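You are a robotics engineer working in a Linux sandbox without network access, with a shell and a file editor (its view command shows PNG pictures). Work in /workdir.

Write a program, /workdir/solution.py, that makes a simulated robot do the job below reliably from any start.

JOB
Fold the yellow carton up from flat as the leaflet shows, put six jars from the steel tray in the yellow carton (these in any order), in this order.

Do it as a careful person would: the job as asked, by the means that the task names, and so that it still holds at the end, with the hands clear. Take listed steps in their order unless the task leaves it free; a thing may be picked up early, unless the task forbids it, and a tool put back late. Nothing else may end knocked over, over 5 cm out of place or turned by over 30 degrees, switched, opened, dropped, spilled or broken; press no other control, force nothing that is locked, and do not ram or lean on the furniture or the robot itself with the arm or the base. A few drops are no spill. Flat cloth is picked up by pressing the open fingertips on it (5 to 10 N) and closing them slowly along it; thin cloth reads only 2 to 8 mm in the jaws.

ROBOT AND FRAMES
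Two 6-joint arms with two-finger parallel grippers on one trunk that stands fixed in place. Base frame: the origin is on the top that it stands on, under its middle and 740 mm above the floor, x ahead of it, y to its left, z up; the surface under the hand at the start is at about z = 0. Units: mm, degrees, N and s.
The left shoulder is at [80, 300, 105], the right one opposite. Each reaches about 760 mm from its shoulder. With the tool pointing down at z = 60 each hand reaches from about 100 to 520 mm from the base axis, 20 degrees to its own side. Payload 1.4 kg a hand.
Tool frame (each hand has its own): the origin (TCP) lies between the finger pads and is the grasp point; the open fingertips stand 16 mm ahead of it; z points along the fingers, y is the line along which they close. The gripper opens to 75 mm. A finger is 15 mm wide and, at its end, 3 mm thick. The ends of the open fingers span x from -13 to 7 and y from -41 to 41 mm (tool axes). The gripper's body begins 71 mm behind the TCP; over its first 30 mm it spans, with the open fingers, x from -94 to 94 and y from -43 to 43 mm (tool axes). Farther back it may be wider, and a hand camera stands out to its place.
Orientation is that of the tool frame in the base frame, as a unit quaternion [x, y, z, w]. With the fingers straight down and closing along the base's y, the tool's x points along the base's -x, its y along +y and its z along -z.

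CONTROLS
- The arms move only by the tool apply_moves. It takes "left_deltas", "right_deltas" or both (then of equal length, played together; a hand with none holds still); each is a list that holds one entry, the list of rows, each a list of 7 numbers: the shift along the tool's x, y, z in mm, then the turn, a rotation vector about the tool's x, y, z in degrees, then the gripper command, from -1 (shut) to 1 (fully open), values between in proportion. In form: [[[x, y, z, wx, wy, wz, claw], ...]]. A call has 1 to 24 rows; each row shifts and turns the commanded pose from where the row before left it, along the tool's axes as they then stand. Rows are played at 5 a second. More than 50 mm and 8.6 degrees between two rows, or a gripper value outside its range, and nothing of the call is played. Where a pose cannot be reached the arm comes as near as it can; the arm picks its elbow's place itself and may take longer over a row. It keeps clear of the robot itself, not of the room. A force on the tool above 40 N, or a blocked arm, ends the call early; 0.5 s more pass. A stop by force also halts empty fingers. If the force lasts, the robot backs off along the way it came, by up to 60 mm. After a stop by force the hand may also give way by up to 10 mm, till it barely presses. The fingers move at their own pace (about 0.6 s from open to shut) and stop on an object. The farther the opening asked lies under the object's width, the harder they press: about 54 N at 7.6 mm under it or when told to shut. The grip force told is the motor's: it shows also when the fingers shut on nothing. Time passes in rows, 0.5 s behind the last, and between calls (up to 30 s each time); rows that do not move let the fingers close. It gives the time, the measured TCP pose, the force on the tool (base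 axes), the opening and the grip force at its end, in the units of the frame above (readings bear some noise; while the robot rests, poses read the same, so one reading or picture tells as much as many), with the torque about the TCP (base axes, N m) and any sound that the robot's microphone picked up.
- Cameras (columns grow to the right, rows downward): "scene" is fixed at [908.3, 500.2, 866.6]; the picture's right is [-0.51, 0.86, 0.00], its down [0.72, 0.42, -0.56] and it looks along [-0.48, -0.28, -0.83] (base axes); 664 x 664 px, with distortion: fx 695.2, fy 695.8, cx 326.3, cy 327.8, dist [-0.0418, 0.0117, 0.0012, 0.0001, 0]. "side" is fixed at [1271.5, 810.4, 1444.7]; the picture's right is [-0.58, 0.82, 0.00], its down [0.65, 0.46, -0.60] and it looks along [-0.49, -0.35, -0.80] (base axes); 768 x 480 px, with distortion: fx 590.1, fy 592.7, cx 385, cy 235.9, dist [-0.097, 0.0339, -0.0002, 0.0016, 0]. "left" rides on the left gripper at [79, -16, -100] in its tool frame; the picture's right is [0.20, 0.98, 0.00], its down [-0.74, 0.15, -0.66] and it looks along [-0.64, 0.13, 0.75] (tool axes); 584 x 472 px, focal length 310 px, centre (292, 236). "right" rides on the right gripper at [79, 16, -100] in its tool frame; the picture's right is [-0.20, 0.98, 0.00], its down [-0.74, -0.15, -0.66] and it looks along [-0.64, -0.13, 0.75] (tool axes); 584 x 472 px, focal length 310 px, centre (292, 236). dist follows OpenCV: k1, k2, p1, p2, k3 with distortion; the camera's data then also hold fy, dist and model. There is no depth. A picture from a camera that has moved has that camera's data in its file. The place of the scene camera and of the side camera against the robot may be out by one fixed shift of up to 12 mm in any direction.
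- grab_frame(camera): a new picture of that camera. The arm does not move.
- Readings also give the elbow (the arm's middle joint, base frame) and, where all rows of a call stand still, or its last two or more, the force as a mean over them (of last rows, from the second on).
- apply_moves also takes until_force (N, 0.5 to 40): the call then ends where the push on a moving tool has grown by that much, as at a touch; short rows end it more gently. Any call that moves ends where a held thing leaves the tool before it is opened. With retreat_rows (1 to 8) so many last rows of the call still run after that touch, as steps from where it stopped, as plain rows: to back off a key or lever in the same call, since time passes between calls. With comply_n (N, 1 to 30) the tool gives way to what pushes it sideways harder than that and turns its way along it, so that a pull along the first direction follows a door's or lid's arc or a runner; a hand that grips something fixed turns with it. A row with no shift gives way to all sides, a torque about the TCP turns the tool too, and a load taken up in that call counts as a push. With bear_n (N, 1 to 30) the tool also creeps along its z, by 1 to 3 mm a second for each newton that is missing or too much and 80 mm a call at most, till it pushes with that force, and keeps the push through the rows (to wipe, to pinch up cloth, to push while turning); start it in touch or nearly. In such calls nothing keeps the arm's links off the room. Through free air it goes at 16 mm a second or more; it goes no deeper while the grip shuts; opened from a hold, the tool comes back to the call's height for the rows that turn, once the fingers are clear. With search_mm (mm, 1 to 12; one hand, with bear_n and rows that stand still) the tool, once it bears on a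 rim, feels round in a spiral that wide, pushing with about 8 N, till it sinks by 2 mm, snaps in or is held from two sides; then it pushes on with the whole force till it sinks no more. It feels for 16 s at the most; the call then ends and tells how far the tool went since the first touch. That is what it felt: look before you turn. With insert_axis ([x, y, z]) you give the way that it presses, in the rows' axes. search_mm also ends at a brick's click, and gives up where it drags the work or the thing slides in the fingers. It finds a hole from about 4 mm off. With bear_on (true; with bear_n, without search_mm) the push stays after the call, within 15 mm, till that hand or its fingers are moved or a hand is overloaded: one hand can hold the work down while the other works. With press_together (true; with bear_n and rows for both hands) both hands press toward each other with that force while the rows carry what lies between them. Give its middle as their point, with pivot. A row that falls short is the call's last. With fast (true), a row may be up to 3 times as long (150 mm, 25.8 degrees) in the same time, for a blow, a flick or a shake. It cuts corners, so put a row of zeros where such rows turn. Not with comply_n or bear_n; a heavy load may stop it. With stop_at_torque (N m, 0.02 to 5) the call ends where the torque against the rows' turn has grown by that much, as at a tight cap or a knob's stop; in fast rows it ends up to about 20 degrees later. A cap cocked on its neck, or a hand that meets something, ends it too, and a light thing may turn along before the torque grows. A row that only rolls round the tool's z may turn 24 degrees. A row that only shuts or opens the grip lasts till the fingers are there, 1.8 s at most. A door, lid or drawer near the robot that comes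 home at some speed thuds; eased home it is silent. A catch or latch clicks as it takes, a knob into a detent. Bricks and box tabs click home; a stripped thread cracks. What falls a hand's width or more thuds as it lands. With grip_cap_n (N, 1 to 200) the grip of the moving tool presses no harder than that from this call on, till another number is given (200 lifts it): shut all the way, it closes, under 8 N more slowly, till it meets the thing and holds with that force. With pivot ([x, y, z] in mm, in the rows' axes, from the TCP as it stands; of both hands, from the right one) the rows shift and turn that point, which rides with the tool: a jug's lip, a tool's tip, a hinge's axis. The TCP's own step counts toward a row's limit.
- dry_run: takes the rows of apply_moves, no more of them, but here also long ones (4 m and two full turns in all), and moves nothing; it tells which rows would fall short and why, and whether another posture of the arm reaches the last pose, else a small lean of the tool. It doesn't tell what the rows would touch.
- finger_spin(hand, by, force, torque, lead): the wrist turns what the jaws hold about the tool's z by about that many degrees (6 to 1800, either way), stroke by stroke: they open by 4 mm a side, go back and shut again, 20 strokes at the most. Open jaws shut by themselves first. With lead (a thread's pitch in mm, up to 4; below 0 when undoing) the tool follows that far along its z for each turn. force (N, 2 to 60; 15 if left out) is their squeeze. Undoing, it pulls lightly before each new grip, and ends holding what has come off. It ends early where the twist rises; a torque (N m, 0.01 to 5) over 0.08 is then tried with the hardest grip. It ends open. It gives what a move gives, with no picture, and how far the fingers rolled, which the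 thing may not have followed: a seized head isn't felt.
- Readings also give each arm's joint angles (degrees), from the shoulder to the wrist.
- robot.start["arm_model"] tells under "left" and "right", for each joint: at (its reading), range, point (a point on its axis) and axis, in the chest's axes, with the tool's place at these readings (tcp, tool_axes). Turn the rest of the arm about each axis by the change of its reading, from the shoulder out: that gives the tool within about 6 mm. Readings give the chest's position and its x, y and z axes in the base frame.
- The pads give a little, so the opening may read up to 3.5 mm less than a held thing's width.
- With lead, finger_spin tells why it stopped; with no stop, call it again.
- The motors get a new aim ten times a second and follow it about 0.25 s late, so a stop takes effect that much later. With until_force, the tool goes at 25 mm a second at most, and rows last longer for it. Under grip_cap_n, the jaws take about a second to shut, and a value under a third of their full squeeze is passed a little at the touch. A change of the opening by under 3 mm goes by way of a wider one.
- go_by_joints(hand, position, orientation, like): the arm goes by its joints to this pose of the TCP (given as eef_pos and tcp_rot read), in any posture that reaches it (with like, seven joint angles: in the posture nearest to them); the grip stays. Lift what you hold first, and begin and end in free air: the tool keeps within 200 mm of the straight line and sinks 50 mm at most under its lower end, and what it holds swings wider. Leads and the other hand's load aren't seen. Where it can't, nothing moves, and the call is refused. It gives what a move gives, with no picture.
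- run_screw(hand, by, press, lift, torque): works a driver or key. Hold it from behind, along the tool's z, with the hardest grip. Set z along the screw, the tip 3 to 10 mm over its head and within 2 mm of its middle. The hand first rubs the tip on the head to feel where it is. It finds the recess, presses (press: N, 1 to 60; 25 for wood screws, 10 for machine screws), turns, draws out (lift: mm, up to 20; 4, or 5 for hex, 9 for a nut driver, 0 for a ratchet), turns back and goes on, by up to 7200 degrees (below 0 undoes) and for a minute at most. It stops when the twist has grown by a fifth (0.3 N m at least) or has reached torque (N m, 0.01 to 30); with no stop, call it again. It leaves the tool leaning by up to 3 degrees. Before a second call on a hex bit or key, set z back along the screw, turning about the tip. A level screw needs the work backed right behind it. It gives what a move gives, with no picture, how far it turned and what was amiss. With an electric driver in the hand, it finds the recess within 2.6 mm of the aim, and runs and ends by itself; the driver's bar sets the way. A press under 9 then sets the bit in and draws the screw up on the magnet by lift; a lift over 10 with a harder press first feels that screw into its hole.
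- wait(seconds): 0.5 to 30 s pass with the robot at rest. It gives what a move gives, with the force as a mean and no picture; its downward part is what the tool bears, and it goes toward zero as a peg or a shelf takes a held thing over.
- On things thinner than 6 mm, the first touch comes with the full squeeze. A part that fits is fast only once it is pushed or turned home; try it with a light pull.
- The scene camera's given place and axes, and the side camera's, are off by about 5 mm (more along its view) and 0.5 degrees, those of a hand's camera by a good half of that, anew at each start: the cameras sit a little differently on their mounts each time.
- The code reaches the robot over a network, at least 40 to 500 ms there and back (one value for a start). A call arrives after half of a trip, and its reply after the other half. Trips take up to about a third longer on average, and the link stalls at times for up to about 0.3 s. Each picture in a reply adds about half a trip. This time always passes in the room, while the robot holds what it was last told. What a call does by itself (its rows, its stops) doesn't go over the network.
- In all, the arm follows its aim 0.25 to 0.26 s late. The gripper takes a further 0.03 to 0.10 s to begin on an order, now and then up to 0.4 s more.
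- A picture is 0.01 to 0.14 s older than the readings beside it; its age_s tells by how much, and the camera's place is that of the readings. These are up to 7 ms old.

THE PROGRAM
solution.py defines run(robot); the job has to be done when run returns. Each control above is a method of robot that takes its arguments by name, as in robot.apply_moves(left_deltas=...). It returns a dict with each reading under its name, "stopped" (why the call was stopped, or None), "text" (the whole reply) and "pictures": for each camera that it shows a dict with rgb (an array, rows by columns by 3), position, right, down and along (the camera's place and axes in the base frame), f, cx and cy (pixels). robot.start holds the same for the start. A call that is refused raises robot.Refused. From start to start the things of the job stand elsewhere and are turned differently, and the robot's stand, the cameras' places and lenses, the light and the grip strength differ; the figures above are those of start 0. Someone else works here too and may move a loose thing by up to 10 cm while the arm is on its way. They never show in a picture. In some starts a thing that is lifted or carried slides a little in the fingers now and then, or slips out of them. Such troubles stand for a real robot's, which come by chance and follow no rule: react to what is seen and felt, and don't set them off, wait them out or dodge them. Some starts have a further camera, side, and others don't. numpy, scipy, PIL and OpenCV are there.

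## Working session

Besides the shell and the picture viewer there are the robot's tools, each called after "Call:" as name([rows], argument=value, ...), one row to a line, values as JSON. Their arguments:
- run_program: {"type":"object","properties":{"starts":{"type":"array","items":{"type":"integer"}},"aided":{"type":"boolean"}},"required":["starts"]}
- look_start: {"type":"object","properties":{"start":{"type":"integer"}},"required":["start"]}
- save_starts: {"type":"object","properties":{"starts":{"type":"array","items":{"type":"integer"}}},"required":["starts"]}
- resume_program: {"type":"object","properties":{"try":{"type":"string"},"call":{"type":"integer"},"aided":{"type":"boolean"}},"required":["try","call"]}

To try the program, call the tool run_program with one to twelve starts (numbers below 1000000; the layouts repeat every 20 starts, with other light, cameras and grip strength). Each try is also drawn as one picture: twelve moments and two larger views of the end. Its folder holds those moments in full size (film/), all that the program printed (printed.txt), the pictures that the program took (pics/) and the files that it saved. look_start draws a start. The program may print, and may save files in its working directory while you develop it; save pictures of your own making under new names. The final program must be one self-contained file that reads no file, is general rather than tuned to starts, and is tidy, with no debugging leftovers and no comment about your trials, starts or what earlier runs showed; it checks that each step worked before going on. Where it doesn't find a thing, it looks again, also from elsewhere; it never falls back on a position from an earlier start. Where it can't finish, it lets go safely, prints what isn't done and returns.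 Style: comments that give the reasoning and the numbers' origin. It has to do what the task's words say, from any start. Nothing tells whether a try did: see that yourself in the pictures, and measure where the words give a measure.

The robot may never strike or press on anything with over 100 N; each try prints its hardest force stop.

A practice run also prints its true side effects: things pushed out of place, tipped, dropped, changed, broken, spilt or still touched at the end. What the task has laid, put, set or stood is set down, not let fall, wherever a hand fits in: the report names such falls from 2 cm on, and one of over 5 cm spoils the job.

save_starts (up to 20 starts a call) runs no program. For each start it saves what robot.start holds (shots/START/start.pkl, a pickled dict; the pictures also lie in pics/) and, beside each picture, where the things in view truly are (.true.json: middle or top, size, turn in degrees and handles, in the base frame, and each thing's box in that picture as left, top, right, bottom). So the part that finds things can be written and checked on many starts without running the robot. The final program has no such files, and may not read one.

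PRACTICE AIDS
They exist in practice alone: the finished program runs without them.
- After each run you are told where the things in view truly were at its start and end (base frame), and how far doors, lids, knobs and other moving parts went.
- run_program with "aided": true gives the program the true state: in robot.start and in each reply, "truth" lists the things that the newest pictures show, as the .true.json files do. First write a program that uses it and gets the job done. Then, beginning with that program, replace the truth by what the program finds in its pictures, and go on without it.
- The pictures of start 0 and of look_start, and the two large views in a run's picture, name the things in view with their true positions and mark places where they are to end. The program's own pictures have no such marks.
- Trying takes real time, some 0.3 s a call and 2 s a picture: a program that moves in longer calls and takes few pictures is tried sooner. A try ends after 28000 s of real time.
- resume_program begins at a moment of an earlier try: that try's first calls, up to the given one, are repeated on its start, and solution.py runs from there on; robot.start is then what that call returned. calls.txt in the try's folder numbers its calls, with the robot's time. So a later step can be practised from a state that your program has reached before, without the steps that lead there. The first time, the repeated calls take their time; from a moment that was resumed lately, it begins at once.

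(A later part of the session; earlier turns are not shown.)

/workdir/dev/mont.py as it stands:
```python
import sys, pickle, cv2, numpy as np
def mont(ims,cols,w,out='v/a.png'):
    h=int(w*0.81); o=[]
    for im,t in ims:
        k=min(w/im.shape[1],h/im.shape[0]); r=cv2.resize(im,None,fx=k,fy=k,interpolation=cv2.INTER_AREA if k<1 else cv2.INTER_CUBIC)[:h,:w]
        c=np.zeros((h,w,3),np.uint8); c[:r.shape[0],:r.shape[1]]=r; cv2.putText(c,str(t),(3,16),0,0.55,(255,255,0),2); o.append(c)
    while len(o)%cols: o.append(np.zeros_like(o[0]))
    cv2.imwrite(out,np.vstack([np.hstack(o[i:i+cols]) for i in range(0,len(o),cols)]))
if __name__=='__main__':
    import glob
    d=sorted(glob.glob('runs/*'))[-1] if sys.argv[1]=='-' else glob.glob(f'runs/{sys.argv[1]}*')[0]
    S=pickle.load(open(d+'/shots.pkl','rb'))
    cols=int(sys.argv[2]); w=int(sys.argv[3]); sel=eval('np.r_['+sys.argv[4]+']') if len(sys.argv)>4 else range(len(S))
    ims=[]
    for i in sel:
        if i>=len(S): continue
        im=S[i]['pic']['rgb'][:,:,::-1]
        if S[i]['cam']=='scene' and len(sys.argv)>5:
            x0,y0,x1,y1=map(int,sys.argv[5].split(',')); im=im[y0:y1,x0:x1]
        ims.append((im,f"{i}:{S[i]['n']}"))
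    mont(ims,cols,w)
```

```bash
cd /workdir; ./L; python3 dev/mont.py - 3 400 0:4 200,130,480,360
```

```text
resume 56 0.12 166.8 167.5
 look: guess [360. 280. -46.] -> [352. 260. -293.] w+79 w-78 e-+83 e--80 o-49
style (0, 1, -10)
57 171s approach p [269 74 84] e [-2 -3 0] f [0 0 2] g 44.2 | [352 260 -293] o-49 e-+83 e--80 w+79 w-78
58 175s roll_end p [315 183 86] e [-1 -1 1] f [-3 -3 1] g 1.9 | [354 259 -293] i-35 t-25 o-91 e-+93 e--93 w+79 w-78
59 176s roll_end p [316 183 85] e [-1 -6 12] f [4 1 3] g 14.2 | [354 260 -293] i-31 t-22 o-91 e-+93 e--93 w+79 w-78
60 178s roll_end p [316 184 79] e [-5 -13 16] f [-1 0 6] g 26.4 | [354 260 -293] i-35 t-27 o-91 e-+94 e--93 w+79 w-78
61 179s roll_end p [318 186 62] e [-1 -8 14] f [6 0 8] g 26.4 | [354 260 -293] i-36 t-68 o-91 e-+94 e--94 w+84 w-84
62 180s roll_end p [317 184 47] e [1 -4 12] f [2 1 5] g 25.9 | [354 260 -293] i-34 t-98 o-90 e-+91 e--91 w+86 w-86
63 185s roll_end p [317 184 47] e [1 -4 12] f [1 0 6] g 25.9 | [354 260 -293] i-33 t-98 o-90 e-+91 e--91 w+86 w-86
65 187s roll_end p [303 146 115] e [0 -2 -2] f [-6 2 -4] g 25.9 | [355 261 -293] i-17 t-56 o-52 e-+83 e--82 w+84 w-82
 look: guess [352. 260. -293.] -> [355. 261. -293.] w+84 w-82 e-+83 e--82 o-52 t-56 i-17
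real 193
```

View /workdir/v/a.png

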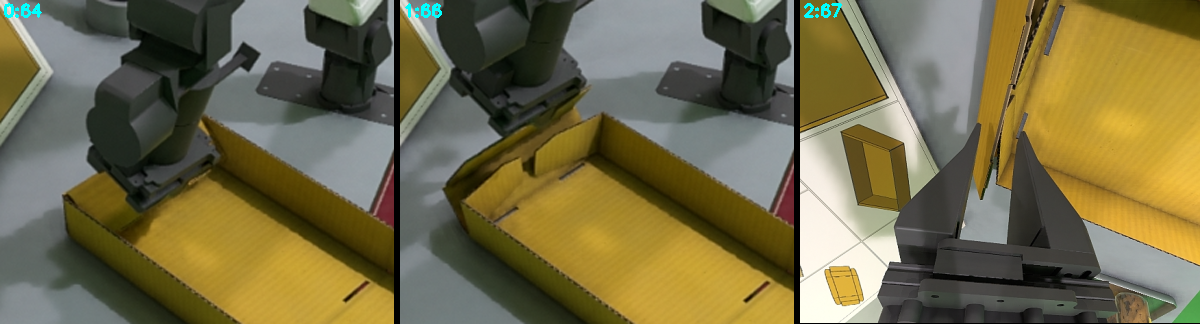

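```bash
cd /workdir && ls && ls src dev runs && wc -l src/*.py dev/hook.py
```

```text
L
dev
mk.sh
pics
runs
shots
solution.py
src
start0
v
dev:
cal1.py
cal2.pkl
cal2.py
cal3.py
e.py
hook.py
k.py
kp.py
lib0.py
mock.py
mont.py
p.py
r.py
state.pkl
state2.pkl
top.py

runs:
002_start0
003_start8
004_start8
005_start8
006_start8
007_start8
008_start8
009_start8
010_start8
011_start8
012_start8
013_start8
014_start8
015_start8
016_start8
017_start8

src:
a_kin.py
b_arm.py
c_box.py
d_plan.py
e_ops.py
f_end.py
  131 src/a_kin.py
  128 src/b_arm.py
   93 src/c_box.py
  102 src/d_plan.py
  256 src/e_ops.py
  121 src/f_end.py
   63 dev/hook.py
  894 total
```

```bash
cd /workdir && cat src/a_kin.py src/b_arm.py src/c_box.py
```

```text
import itertools

import cv2
import numpy as np
from scipy import ndimage, optimize, sparse
from scipy.sparse import csgraph
from scipy.spatial.transform import Rotation

X, Y, Z = np.eye(3)


class Trouble(Exception):
    """A step could not be done; the message says which."""


# ---------------------------------------------------------------- geometry

def sin(deg):
    return np.sin(np.radians(deg))


def cos(deg):
    return np.cos(np.radians(deg))


def angle(y, x):
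    return np.degrees(np.arctan2(y, x))


def wrap(deg):
    return (deg + 180) % 360 - 180


def norm(v):
    return np.linalg.norm(v, axis=-1)


def unit(v):
    v = np.asarray(v, float)
    return v / norm(v)[..., None]


def rot(axis, deg):
    """Rotation matrices about one axis, for one angle or an array of them."""
    x, y, z = unit(axis)
    k = np.array([[0, -z, y], [z, 0, -x], [-y, x, 0]])
    a = np.radians(np.asarray(deg, float))[..., None, None]
    return np.eye(3) + np.sin(a) * k + (1 - np.cos(a)) * (k @ k)


def rotvec(R):
    return np.degrees(Rotation.from_matrix(R).as_rotvec())


def from_rotvec(w):
    return Rotation.from_rotvec(np.radians(w)).as_matrix()


def tool(z, y):
    """The tool's axes for fingers that point along z and close along y."""
    z = unit(z)
    y = unit(y - z * np.dot(y, z))
    return np.column_stack([np.cross(y, z), y, z])


def span(a, b, step):
    """Even steps from a (left out) to b, none longer than step."""
    return np.linspace(a, b, max(1, int(np.ceil(abs(b - a) / step))) + 1)[1:]


# ---------------------------------------------------------------- kinematics
# Lengths and ranges of the left arm, as robot.start["arm_model"] gives them.
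# Its third joint never moves and is left out here.

BASE = np.array([60., 300, 0])
UPPER_ARM, FOREARM, ELBOW_BEND = 264, np.hypot(245, 60), angle(60, 245)
WRIST_TO_TCP = np.array([44, 0, 166.3])
Q_MIN = np.array([-148, -88, ELBOW_BEND + 12, -88, 2, -118.])  # elbow kept off the stretched pose
Q_MAX = np.array([173, 118, 175, 88, 178, 118.])
DOWN = np.diag([-1., 1, -1])
TIP = 16  # the fingertips stand this far ahead of the TCP
STIFFNESS = np.array([80, 80, 80, 20, 10, 10.])  # N m/rad, from the arm's give under a known force


def chain(q):
    """TCP place and axes, and each joint's point and axis."""
    r1 = rot(Z, -q[0])
    shoulder = BASE + r1 @ [20, 0, 105]
    elbow = shoulder + r1 @ rot(Y, q[1]) @ [0, 0, UPPER_ARM]
    fore = elbow + r1 @ rot(Y, q[1] + q[2] - 90) @ [245, 0, 60]
    r4 = r1 @ rot(Y, q[1] + q[2] + q[3] - 180)
    wrist = fore + r4 @ [0, 0, -74]
    r5 = r4 @ rot(X, q[4] - 90)
    R = r5 @ rot(Z, q[5]) @ DOWN
    points = np.array([BASE, shoulder, elbow, fore, wrist, wrist])
    axes = np.array([-Z, r1[:, 1], r1[:, 1], r1[:, 1], r4[:, 0], r5[:, 2]])
    return wrist + R @ WRIST_TO_TCP, R, points, axes


def forward(q):
    return chain(q)[:2]


def inverse(p, R):
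    """Joint angles (elbow up) for one pose or arrays of poses; NaN out of reach."""
    w = p - R @ WRIST_TO_TCP - BASE
    q1 = -angle(w[..., 1], w[..., 0])
    local = rot(Z, q1) @ R
    q5 = 90 + np.degrees(np.arcsin(np.clip(local[..., 1, 2], -1, 1)))
    pitch = angle(local[..., 0, 2], local[..., 2, 2]) % 360
    r = np.hypot(w[..., 0], w[..., 1]) - 20 - 74 * sin(pitch)
    h = w[..., 2] - 105 - 74 * cos(pitch)
    c = (r * r + h * h - UPPER_ARM ** 2 - FOREARM ** 2) / (2 * UPPER_ARM * FOREARM)
    bend = np.degrees(np.arccos(np.where(abs(c) <= 1, c, np.nan)))
    q2 = angle(r, h) - angle(FOREARM * sin(bend), UPPER_ARM + FOREARM * cos(bend))
    q3 = bend + ELBOW_BEND
    roll = rot(X, 90 - q5) @ rot(Y, 180 - pitch) @ local @ DOWN
    return np.stack([q1, q2, q3, pitch - q2 - q3, q5, angle(roll[..., 1, 0], roll[..., 0, 0])], -1)


def margin(q):
    """Degrees left to the nearest joint limit."""
    return np.nan_to_num(np.minimum(q - Q_MIN, Q_MAX - q).min(-1), nan=-99)


def give(q, force, at):
    """How far the soft joints must be led on for the arm to press with that force there."""
    _, _, points, axes = chain(q)
    return np.degrees((np.cross((at - points) / 1000, force) * axes).sum(1) / STIFFNESS)


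# ---------------------------------------------------------------- the arm

class Way:
    """A waypoint: TCP place and axes, opening, and the force to press with at the fingertips."""

    def __init__(self, p, R, gap=None, force=None):
        self.p, self.R, self.gap, self.force = np.array(p, float), R, gap, force

    def but(self, shift=(0, 0, 0), back=0, gap=None, force=None):
        return Way(self.p + shift - back * self.R[:, 2], self.R, self.gap if gap is None else gap, force)


def at_tip(tip, R, gap, side=0, force=None):
    """The waypoint that puts one fingertip (side: its sign on the tool's y; 0: their middle) there."""
    return Way(tip - R @ [0, side * gap / 2, TIP], R, gap, force)


class Arm:
    """The left arm, moved in true coordinates: its readings corrected by the joints' zero errors."""

    def __init__(self, robot):
        self.robot = robot
        self.zero, self.shift = np.zeros(6), np.zeros(3)
        self.read(robot.start)
        self.aim_q, self.aim_gap = self.q, 75

    def read(self, reply):
        self.reply = reply
        self.q = inverse(np.array(reply["left_eef_pos"], float), Rotation.from_quat(reply["left_tcp_rot"]).as_matrix())
        self.gap = reply["left_finger_gap"]
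        self.force = np.array(reply["left_contact_force"], float)

    def pose(self, q):
        p, R = forward(q + self.zero)
        return Way(p + self.shift, R)

    @property
    def now(self):
        return self.pose(self.q)

    @property
    def aim(self):
        return self.pose(self.aim_q)

    def joints(self, p, R):
        return inverse(p - self.shift, R) - self.zero

    def room(self, ways):
        return margin(self.joints(np.array([w.p for w in ways]), np.array([w.R for w in ways]))).min()

    def eased(self, way):
        """The wrist cannot point down high up or far in: lean the fingers outward till it can."""
        axis = np.cross(way.p - BASE, Z)
        for lean in range(0, 70, 2):
            leaned = Way(way.p, rot(axis, lean) @ way.R, way.gap)
            if self.room([leaned]) > 1.5:
                return leaned
        return way

    def play(self, ways, **options):
        """Goes through the waypoints, joint by joint between them. False if the robot stopped early."""
        rows, q0, gap = [], self.aim_q, self.aim_gap
        for way in ways:
            q = self.joints(way.p, way.R)
            if margin(q) < -3:
                raise Trouble("a pose is out of the arm's reach")
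            if way.force is not None:
                q = q + give(q + self.zero, way.force, way.p + TIP * way.R[:, 2] - self.shift)
            q = np.clip(q, Q_MIN + 0.4, Q_MAX - 0.4)
            gap = gap if way.gap is None else float(np.clip(way.gap, 0, 75))
            for n in itertools.count(1):
                qs = np.linspace(q0, q, n + 1)
                poses = [forward(x) for x in qs]
                steps = [np.r_[Ra.T @ (pb - pa), rotvec(Ra.T @ Rb)] for (pa, Ra), (pb, Rb) in zip(poses, poses[1:])]
                if all(norm(s[:3]) < 45 and norm(s[3:]) < 8.55 for s in steps):  # a row's limits
                    break
            rows += [([*map(float, s), gap / 37.5 - 1], x, gap) for s, x in zip(steps, qs[1:])]
            q0 = q
        for i in range(0, len(rows), 24):
            part = rows[i:i + 24]
            _, self.aim_q, self.aim_gap = part[-1]
            self.read(self.robot.apply_moves(left_deltas=[[row for row, _, _ in part]], **options))
            if self.reply["stopped"] or "out of reach" in self.reply["text"]:
                self.aim_q = self.q  # the robot has dropped the rest of the command
                return False
        return True

    def line(self, a, b, step=25, turn=8):
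        """Waypoints along the straight line from a to b."""
        w = rotvec(a.R.T @ b.R)
        n = int(max(1, np.ceil(norm(b.p - a.p) / step), np.ceil(norm(w) / turn)))
        return [Way(a.p + (b.p - a.p) * k / n, a.R @ from_rotvec(w * k / n), b.gap, b.force) for k in range(1, n + 1)]

    def route(self, goal, clear):
        """Waypoints to the goal, joint by joint, with the whole hand at least `clear` high on the way."""
        start = self.aim
        qs = np.linspace(self.aim_q, self.joints(goal.p, goal.R), 40)
        if np.isnan(qs).any():
            raise Trouble("a pose is out of the arm's reach")
        ways, last = [], start
        for q in qs[1:-1]:
            way = self.pose(q)
            free = min(norm((way.p - start.p)[:2]), norm((way.p - goal.p)[:2]))
            free += 0.5 * min(norm(rotvec(start.R.T @ way.R)), norm(rotvec(goal.R.T @ way.R)))
            low = min(lowest(start), lowest(goal))
            way.p[2] += max(0, min(clear, low + 2 * free) - lowest(way))
            way.gap = goal.gap
            ways.append(self.eased(way))
        kept = []
        for way, ahead in zip(ways, ways[1:] + [goal]):
            if norm(ahead.p - last.p) > 44 or norm(rotvec(last.R.T @ ahead.R)) > 8.4:
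                kept.append(way)
                last = way
        return kept + [goal]

    def wait(self, seconds):
        self.read(self.robot.wait(seconds=seconds))


# The corners of the open fingertips and of the gripper's body, in tool axes, as the task gives them.
HAND = np.array([[x, y, TIP] for x in (-13, 7) for y in (-41, 41)] +
                [[x, y, -71] for x in (-94, 94) for y in (-43, 43)], float)


def lowest(way):
    return way.p[2] + (HAND @ way.R[2]).min()


# ---------------------------------------------------------------- the carton
# Its frame: origin under the floor's middle, u along the long side, v across, z up.
# The blank's measures (mm) are read off pictures of it lying flat.

CARD = 3
HALF_U, HALF_V = 130.5, 91.5  # the floor, to its creases
WALL, EAR_ROOT, EAR = 52.9, 127.3, 87.3  # a long wall's height and half length; an ear's length
OUTER, TOP, INNER = 53.5, 7, 50.6  # an end: outer wall, the strip on top, inner wall without its tabs
SIDES = (1, -1)
# Each panel's outline: along its crease, and away from it.
OUTLINES = {
    "wall": [(-EAR_ROOT, 0), (EAR_ROOT, 0), (EAR_ROOT, WALL), (-EAR_ROOT, WALL)],
    "ear": [(2.9, 0), (50.5, 0), (46.5, 63), (35.5, EAR), (2.9, EAR)],
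    "outer": [(-92.7, 0), (92.7, 0), (92.7, OUTER), (-92.7, OUTER)],
    "top": [(-90, 0), (90, 0), (90, TOP), (-90, TOP)],
    "inner": [(-89, 0), (89, 0), (86.5, INNER), (-86.5, INNER)],
}
CREASES = ([("wall", v) for v in SIDES] + [("ear", u, v) for u in SIDES for v in SIDES] +
           [(name, u) for u in SIDES for name in ("outer", "top", "inner")])


class Hinge:
    """A crease in the carton's frame: a point on it, its direction, and the way the unfolded flap
    points (out) and folds to (up)."""

    def __init__(self, point, along, out, up):
        self.point, self.along, self.out, self.up = np.array(point, float), along, out, up

    def flap(self, deg):
        """The flap's direction and its inner face's normal when folded by deg."""
        return self.out * cos(deg) + self.up * sin(deg), self.up * cos(deg) - self.out * sin(deg)

    def next(self, deg, length):
        """The parallel crease at the far side of the flap."""
        out, up = self.flap(deg)
        return Hinge(self.point + length * out, self.along, out, up)

    def grip(self, deg, radius, place, sign, pitch, gap=0):
        """Fingers astride the flap, their tips `radius` from the crease and `place` along it.
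        They may lean along the crease by pitch; sign tells which finger is inside."""
        out, up = self.flap(deg)
        R = tool(self.along * sin(pitch) - out * cos(pitch), sign * up)
        return at_tip(self.point + place * self.along + radius * out, R, gap)


class Carton:
    """Where the carton lies and how far each crease is folded."""

    def __init__(self, x, y, yaw, folds=None):
        self.place = np.array([x, y, yaw], float)
        self.folds = dict(folds or dict.fromkeys(CREASES, 0.))

    def moved(self, place=None, folds=()):
        return Carton(*(self.place if place is None else place), {**self.folds, **dict(folds)})

    def world(self, points):
        return np.asarray(points, float) @ rot(Z, self.place[2]).T + [*self.place[:2], 0]

    def ways(self, ways):
        """Waypoints in the carton's frame, turned into the base frame."""
        R = rot(Z, self.place[2])
        return [Way(self.world(w.p), R @ w.R, w.gap, None if w.force is None else R @ w.force) for w in ways]

    def hinge(self, crease):
        name, side = crease[:2]
        if name == "wall":
            return Hinge([0, side * HALF_V, CARD / 2], X, side * Y, Z)
        if name == "ear":
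            wall = ("wall", crease[2])
            hinge = self.hinge(wall)
            out, up = hinge.flap(self.folds[wall])
            return Hinge(hinge.point + side * EAR_ROOT * X, out, side * X, up)
        if name == "outer":
            return Hinge([side * HALF_U, 0, CARD / 2], Y, side * X, Z)
        below, length = (("outer", side), OUTER) if name == "top" else (("top", side), TOP)
        return self.hinge(below).next(self.folds[below], length)

    def panels(self):
        """Each panel's corners, in the middle of the card, and its inner face's normal."""
        floor = [[u * HALF_U, v * HALF_V, CARD / 2] for u, v in ((1, 1), (-1, 1), (-1, -1), (1, -1))]
        panels = {("floor",): (np.array(floor), Z)}
        for crease in CREASES:
            hinge = self.hinge(crease)
            out, up = hinge.flap(self.folds[crease])
            panels[crease] = hinge.point + np.array(OUTLINES[crease[0]]) @ [hinge.along, out], up
        return panels

    def rim(self, step=20):
        """Points along all the panels' edges."""
        return np.vstack([np.linspace(a, b, int(norm(b - a) / step) + 2)[1:]
                          for corners, _ in self.panels().values() for a, b in zip(corners, np.roll(corners, 1, 0))])
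```

```bash
cd /workdir && cat src/d_plan.py src/e_ops.py
```

```text
# ---------------------------------------------------------------- where the carton may go

TURRET = 52  # the arm's own foot and shoulder; only card that lies flat passes under them
PLACES = np.stack(np.meshgrid(np.arange(190, 481, 10.), np.arange(130, 331, 10.), np.arange(0, 360, 7.5),
                              indexing="ij"), -1)


class Table:
    """The table's left edge, and how far each spot on it is from the things that stand there."""

    CELL, CORNER, SHAPE = 4, np.array([-200, -300]), (325, 275)

    def __init__(self, edge, outlines):
        self.edge = edge
        free = np.ones(self.SHAPE, np.uint8)
        for outline in outlines:
            cv2.fillPoly(free, [np.round((outline[:, :2] - self.CORNER) / self.CELL).astype(np.int32)[:, ::-1]], 0)
        self.distance = (ndimage.distance_transform_edt(free) - ndimage.distance_transform_edt(1 - free)) * self.CELL

    def clearance(self, points):
        cells = np.round((points[..., :2] - self.CORNER) / self.CELL).astype(int)
        cells = np.clip(cells, 0, np.array(self.SHAPE) - 1)
        return self.distance[cells[..., 0], cells[..., 1]]

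    def room(self, rim, places):
        """How near (mm) the card's rim comes to anything, for the carton at each of these places."""
        room = np.empty(len(places))
        tall = rim[:, 2] > 6
        for i in range(0, len(places), 4000):
            points = placed(rim, places[i:i + 4000])
            turret = norm(points[..., :2] - BASE[:2]) - TURRET
            turret = np.where(tall, turret, np.maximum(turret, 8))  # flat card may pass, but rather not
            room[i:i + 4000] = np.minimum(self.clearance(points), turret).min(1)
        return np.minimum(room, self.edge - 40 - places[:, 1])  # its weight must stay well over the table


def placed(points, places):
    """Points of the carton's frame in the base frame, for each of several places."""
    return np.asarray(points, float) @ rot(Z, -places[:, 2]) + (places * [1, 1, 0])[:, None]


def reach(arm, ways, places):
    """The joints' margin over waypoints of the carton's frame, for each of several places."""
    p = placed([w.p for w in ways], places)
    R = rot(Z, places[:, 2])[:, None] @ np.array([w.R for w in ways])
    q = arm.joints(p, R)
    crowded = np.minimum(norm(p[..., :2] - BASE[:2]) - 140, norm((p - R @ WRIST_TO_TCP - BASE)[..., :2]) - 90)
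    room = np.minimum(margin(q), crowded / 5).min(1)
    return np.where((abs(np.diff(q[..., 5], axis=1)) > 120).any(1), -99, room)  # the roll cannot wrap round


def best_style(arm, job, styles, places):
    """job(*style) gives waypoints; the style that suits each place best, and the margin it leaves.
    A style's last entry is its pitch, of which less is better."""
    rooms = np.array([reach(arm, job(*style), places) for style in styles])
    best = (np.minimum(rooms, 8) - 0.06 * np.abs(np.array(styles)[:, -1:])).argmax(0)
    return best, rooms[best, np.arange(len(places))]


def plan_carry(arm, table, carton, grips, goal_cost):
    """The cheapest way to slide the carton to a good place, as legs of (grip, places).
    goal_cost(places) is infinite where the next step cannot be done."""
    places = PLACES.reshape(-1, 3)
    room = table.room(carton.rim(30), places)
    near = norm((places - carton.place)[:, :2]) + 1.5 * abs(wrap(places[:, 2] - carton.place[2]))
    keep = np.flatnonzero((room > 0) | ((near < 50) & (room > -25)))
    places, room, near, n = places[keep], room[keep], near[keep], len(keep)
    index = np.full(PLACES.shape[:3], -1)
    index.flat[keep] = np.arange(n)
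    toll = 1 + np.maximum(0, 30 - room) ** 2 / 100
    padded = np.pad(np.pad(index, ((1, 1), (1, 1), (0, 0)), constant_values=-1), ((0, 0), (0, 0), (1, 1)), "wrap")
    cells = np.array(np.unravel_index(keep, index.shape)) + 1
    held = [reach(arm, [grip, grip.but(back=25)], places) > 3 for grip in grips]
    source, links = n * (len(grips) + 1), []
    for k, ok in enumerate(held, 1):  # layer 0: let go; layer k: held by grip k
        here = np.flatnonzero(ok)
        for step in itertools.product((-1, 0, 1), repeat=3):
            there = padded[tuple(cells[:, here] + np.array(step)[:, None])]
            good = (there >= 0) & ok[there] & any(step)
            length = norm(np.array(step) * [10, 10, 15])
            links.append((k * n + here[good], k * n + there[good], length * toll[there[good]]))
        links += [(here, k * n + here, np.full(len(here), 400.)), (k * n + here, here, np.ones(len(here)))]
        first = np.flatnonzero(ok & (near < near.min() + 15))
        links.append((np.full(len(first), source), k * n + first, 3 * near[first] + 1))
    a, b, cost = map(np.concatenate, zip(*links))
    graph = sparse.csr_matrix((cost, (a, b)), shape=(source + 1, source + 1))
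    total, before = csgraph.dijkstra(graph, indices=source, return_predecessors=True)
    total = total[:n]
    open_ = np.flatnonzero(np.isfinite(total) & (room > 0))
    total[np.setdiff1d(np.arange(n), open_)] = np.inf
    total[open_] += goal_cost(places[open_]) + 30 * toll[open_]
    node = total.argmin()
    if not np.isfinite(total[node]):
        raise Trouble("there is no room to turn the carton")
    path = []
    while node != source:
        path.insert(0, node)
        node = before[node]
    return [(grips[k - 1], places[[node % n for node in nodes]])
            for k, nodes in itertools.groupby(path, lambda node: node // n) if k]


# ---------------------------------------------------------------- moves on the card
# All in the carton's frame. A style is (place along the crease, sign, pitch), as in Hinge.grip.

SLOPE = 38  # the fingers' slope when they take a flat flap; the wrist allows little less
OVERBEND = 146  # a crease keeps about 0.6 of its bend beyond 17 degrees; further, the hand meets the floor
CLEAR = 75  # the hand passes over the standing walls at this height


def catch_ways(flap, length, depth, place, sign, pitch):
    """Takes a flat flap that overhangs the table: in from outside with one finger beneath it, then
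    up and shut together, so that the edge stays where it first lay on that finger.
    flap(deg) gives the held panel's crease and fold when that panel slopes by deg."""
    hinge, fold = flap(SLOPE)
    out, up = hinge.flap(fold)
    held = hinge.grip(fold, length - depth, place, sign, pitch)

    def lifted(deg, gap):
        hinge, fold = flap(deg)
        edge = hinge.point + place * hinge.along + length * hinge.flap(fold)[0]
        return at_tip(edge - depth * out - up * CARD / 2, held.R, gap, -sign)

    def astride(deg):
        return CARD + depth * sin(SLOPE - deg) / cos(SLOPE - deg)

    under = lifted(0, min(75, astride(0) + 26)).but(-9 * Z)
    outside = under.but(flap(0)[0].out * (depth * cos(SLOPE) + 12))
    shut = [lifted(deg, astride(deg)) for deg in np.linspace(0, SLOPE - 8, 4)]
    return [outside, under, shut[0]] + shut + [held] * 2


def bend_ways(flap, start, end, radius, place, sign, pitch, step=8):
    return [hinge.grip(fold, radius, place, sign, pitch).but(2 * Z) for hinge, fold in map(flap, span(start, end, step))]


WALL_DEPTH = 24
WALL_STYLES = list(itertools.product((-90, -45, 0, 45, 90), SIDES, range(-30, 31, 10)))


def wall_flap(hinge):
    return lambda deg: (hinge, deg)


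def wall_job(flap):
    def job(*style):
        return catch_ways(flap, WALL, WALL_DEPTH, *style)[:2] + bend_ways(flap, 0, OVERBEND, WALL - WALL_DEPTH, *style, 37)
    return job


class Work:
    def __init__(self, arm, eyes):
        self.arm, self.eyes = arm, eyes

    @property
    def carton(self):
        return self.eyes.carton

    @property
    def table(self):
        return self.eyes.table

    def play(self, ways, **options):
        return self.arm.play(self.carton.ways(ways), **options)

    def approach(self, way, back=45):
        """Over the walls to a spot behind the waypoint, then straight in."""
        arm = self.arm
        way, = self.carton.ways([way])
        behind = way.but(back=back)
        above = arm.eased(behind.but(max(0, 62 - lowest(behind)) * Z))
        behind = arm.eased(behind)
        clear = max(CLEAR, self.carton.rim()[:, 2].max() + 20)
        arm.play(arm.route(above, clear) + arm.line(above, behind, 25) * bool(above.p[2] > behind.p[2] + 5) + arm.line(behind, way, 18) * bool(back))

    def let_go(self, gap=30, back=45):
        arm = self.arm
        here = arm.aim.but(gap=gap)
        arm.play([here, here] + arm.line(here, arm.eased(here.but(back=back)), 25))

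    # ------------------------------------------------------------ getting a flap to the table's edge

    def edge_cost(self, hinge, length, overhang, job, styles, swept, also=(), slack=60):
        """For places of the carton: a cost, and the best style, for taking this flap at the table's edge."""
        def rate(places):
            cost, chosen = np.full(len(places), np.inf), np.zeros(len(places), int)
            facing = (rot(Z, places[:, 2]) @ hinge.out)[:, 1]
            for place in sorted({style[0] for style in styles}):
                tip = hinge.point + place * hinge.along + length * hinge.out
                over = (placed([tip], places)[:, 0, 1] - self.table.edge - 12 * np.sqrt(1 - np.minimum(facing ** 2, 1)))
                over = over - overhang * facing
                near = np.flatnonzero((facing > 0.5) & (over > -6) & (over < slack))
                if not len(near):
                    continue
                some = [i for i, style in enumerate(styles) if style[0] == place]
                best, joints = best_style(self.arm, job, [styles[i] for i in some], places[near])
                for other in also:
                    joints = np.minimum(joints, best_style(self.arm, *other, places[near])[1] + 4)
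                room = self.table.room(swept, places[near])
                best = np.array(some)[best]
                price = (np.maximum(0, 9 - joints) ** 2 * 8 + np.maximum(0, 20 - room) ** 2 + abs(place) * 0.5 +
                         (over[near] - 8) ** 2 * np.where(over[near] < 8, 1, (20 / slack) ** 2) + 4 * abs(np.array(styles)[best, -1]))
                price[(joints < 1) | (room < 0)] = np.inf
                better = price < cost[near]
                cost[near[better]], chosen[near[better]] = price[better], best[better]
            return cost, chosen
        return rate

    def wall_rating(self, side):
        wall = ("wall", side)
        hinge = self.carton.hinge(wall)
        swept = np.vstack([self.carton.moved(folds={wall: deg}).rim(30) for deg in (15, 90, OVERBEND)])
        return self.edge_cost(hinge, WALL, 34, wall_job(wall_flap(hinge)), WALL_STYLES, swept)

    def push(self, rate):
        """One straight push with a fingertip on the flat blank's edge, toward a place that rates well."""
        arm, carton = self.arm, self.carton
        grid = PLACES.reshape(-1, 3)
        grid = grid[abs(wrap(grid[:, 2] - carton.place[2])) < 75]
        price = rate(grid)[0]
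        goals, price = grid[np.isfinite(price)], price[np.isfinite(price)]
        if not len(goals):
            raise Trouble("there is no room to bring a wall to the table's edge")
        edge = HALF_V + WALL
        spots = [([u, -v * edge, 0], v * Y) for v in SIDES for u in (-110, -70, -35, 0, 35, 70, 110)]
        spots += [([u * 180, -v * (edge - 6), 0], v * Y) for u in SIDES for v in SIDES]
        spots += [([u * (HALF_U + OUTER + TOP + INNER), v, 0], -u * X) for u in SIDES for v in (-75, 0, 75)]
        rim, options = carton.rim(30), []
        for spot, inward in spots:
            start, inward = carton.world(spot), rot(Z, carton.place[2]) @ inward
            if start[1] > self.table.edge - 15 or self.table.clearance(start - 15 * inward) < 12:
                continue
            for slant in (-30, -15, 0, 15, 30):
                heading = rot(Z, slant) @ inward
                track = pushed(carton.place, np.array(spot, float), heading)
                fingers = start + np.arange(len(track))[:, None] * PUSH_STEP * heading
                stop = (self.table.room(rim, track) < min(4, self.table.room(rim, track[:1])[0] - 3))
                stop |= (norm(fingers - BASE) < 150) | (fingers[:, 1] > self.table.edge - 15)
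                for k in range(2, np.append(stop, True).argmax()):
                    off = norm((goals - track[k])[:, :2]) + 3 * abs(wrap(goals[:, 2] - track[k, 2]))
                    options.append(((price + 15 * off).min() + 0.5 * k * PUSH_STEP + 2 * abs(slant),
                                    start, inward, fingers[k], track[k]))
        for _, start, inward, end, place in sorted(options, key=lambda option: option[0]):
            heading = unit(end - start)
            for sign in SIDES:
                R = tool(-Z - 0.3 * inward, sign * np.cross(inward, Z))
                if arm.room([at_tip(p, R, 0) for p in (start - 15 * inward, end)]) > 3:
                    break
            else:
                continue
            # The tip bears lightly on the table, so that it cannot ride up on the card.
            down, drag = -2 * Z, 2.5 * heading
            before = at_tip(start - 15 * inward, R, 0)
            above = arm.eased(before.but(35 * Z))
            last = at_tip(end - 3 * inward, R, 0, force=down + drag)
            arm.play(arm.route(above, CLEAR) + arm.line(above, before, 12) + [before.but(force=down)] +
                     arm.line(before, before.but(12 * inward, force=down + drag), 6) +
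                     arm.line(before.but(12 * inward), last, 12))
            short = np.clip((last.p - arm.now.p) @ heading, 0, 20)
            if short > 4:
                arm.play(arm.line(last, last.but(short * heading, force=down + drag), 6))
            here = arm.now.but(gap=0)
            arm.play([here.but(-3 * heading), here.but(8 * Z - 8 * heading), arm.eased(here.but(45 * Z - 8 * heading))])
            self.eyes.look(carton.moved(place))
            return
        raise Trouble("the blank's edge is out of reach")

    def carry(self, rate):
        """Slides the carton, held by a standing wall, along the first leg of the way to a place that rates well."""
        arm, carton = self.arm, self.carton
        grips = [carton.hinge(("wall", side)).grip(carton.folds["wall", side], WALL - 26, 0, sign, pitch)
                 for side in SIDES if carton.folds["wall", side] > 50 for sign in SIDES for pitch in (0,)]
        legs = plan_carry(arm, self.table, carton, grips, lambda places: rate(places)[0])
        grip, places = legs[0]
        places = np.vstack([carton.place, places[1:-1], places[-1]])
        places[:, 2] = np.degrees(np.unwrap(np.radians(places[:, 2])))
        places[1:-1] = (places[:-2] + places[1:-1] + places[2:]) / 3
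        self.approach(grip.but(gap=44), 35)
        self.play([grip] * 3)
        arm.play([carton.moved(place).ways([grip.but(3 * Z)])[0] for place in places])
        self.let_go()
        self.eyes.look(carton.moved(places[-1]))

    def bring(self, rate, move):
        """Moves the carton till it lies where the next step can be done; gives that step's style."""
        for attempt in range(7):
            cost, style = rate(self.carton.place[None])
            if cost[0] < 350 + 150 * attempt:
                return style[0]
            move(rate)
        raise Trouble("the carton could not be brought to the table's edge")

    # ------------------------------------------------------------ long walls and ears

    def raise_wall(self, side, move):
        wall = ("wall", side)
        style = WALL_STYLES[self.bring(self.wall_rating(side), move)]
        flap, radius = wall_flap(self.carton.hinge(wall)), WALL - WALL_DEPTH
        ways = catch_ways(flap, WALL, WALL_DEPTH, *style)
        self.approach(ways[0], 0)
        self.play(self.arm.line(ways[0], ways[1], 12) + ways[2:])
        self.play(bend_ways(flap, SLOPE, OVERBEND, radius, *style))
        self.arm.wait(6)  # a crease that is held gives in further
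        self.play(bend_ways(flap, OVERBEND, 86, radius, *style))
        self.let_go()
        self.eyes.look(self.carton.moved(folds={wall: 84}))

    def fold_ear(self, ear):
        arm, carton = self.arm, self.carton
        hinge, start = carton.hinge(ear), carton.folds[ear]
        for top in range(EAR_BEND, int(start) + 40, -10):
            job = ear_job(hinge, start, top, 8)
            best, room = best_style(arm, job, EAR_STYLES, carton.place[None])
            if room[0] > 0:
                break
        else:
            raise Trouble("an ear is out of reach")
        style, rest = EAR_STYLES[best[0]], 0.62 * (top - 17)
        ways = job(*style)
        self.approach(ways[0].but(gap=44), 35)
        self.play([ways[0]] * 2 + ways)
        arm.wait(1)
        self.play(ear_job(hinge, top, rest + 8, 8)(*style)[1:])
        self.let_go(24)
        self.eyes.look(carton.moved(folds={ear: rest}))


EAR_BEND = 160
EAR_STYLES = list(itertools.product(SIDES, (-15, 0, 15)))


def ear_job(hinge, start, end, step):
    """Swings an ear, pinched from above 55 mm from its crease and about 20 mm deep."""
    def job(sign, pitch):
        ways = []
        for deg in np.r_[start, span(start, end, step)]:
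            out, up = hinge.flap(deg)
            R = tool(out * sin(pitch) - hinge.along * cos(pitch), sign * up)
            ways.append(at_tip(hinge.point + 55 * out + 26 * hinge.along, R, 0))
        return ways
    return job


PUSH_STEP = 8
GYRATION = 135  # mean distance of the flat blank's friction from its middle


def pushed(place, spot, heading):
    """The places that the blank goes through while a finger that sticks to it pushes straight on."""
    track = [np.array(place, float)]
    for _ in range(26):
        lever = rot(Z, track[-1][2]) @ spot
        turn = np.cross(lever, heading * PUSH_STEP)[2] / (GYRATION ** 2 + lever @ lever)
        shift = heading * PUSH_STEP - turn * np.cross(Z, lever)
        track.append(track[-1] + [*shift[:2], np.degrees(turn)])
    return np.array(track)
```

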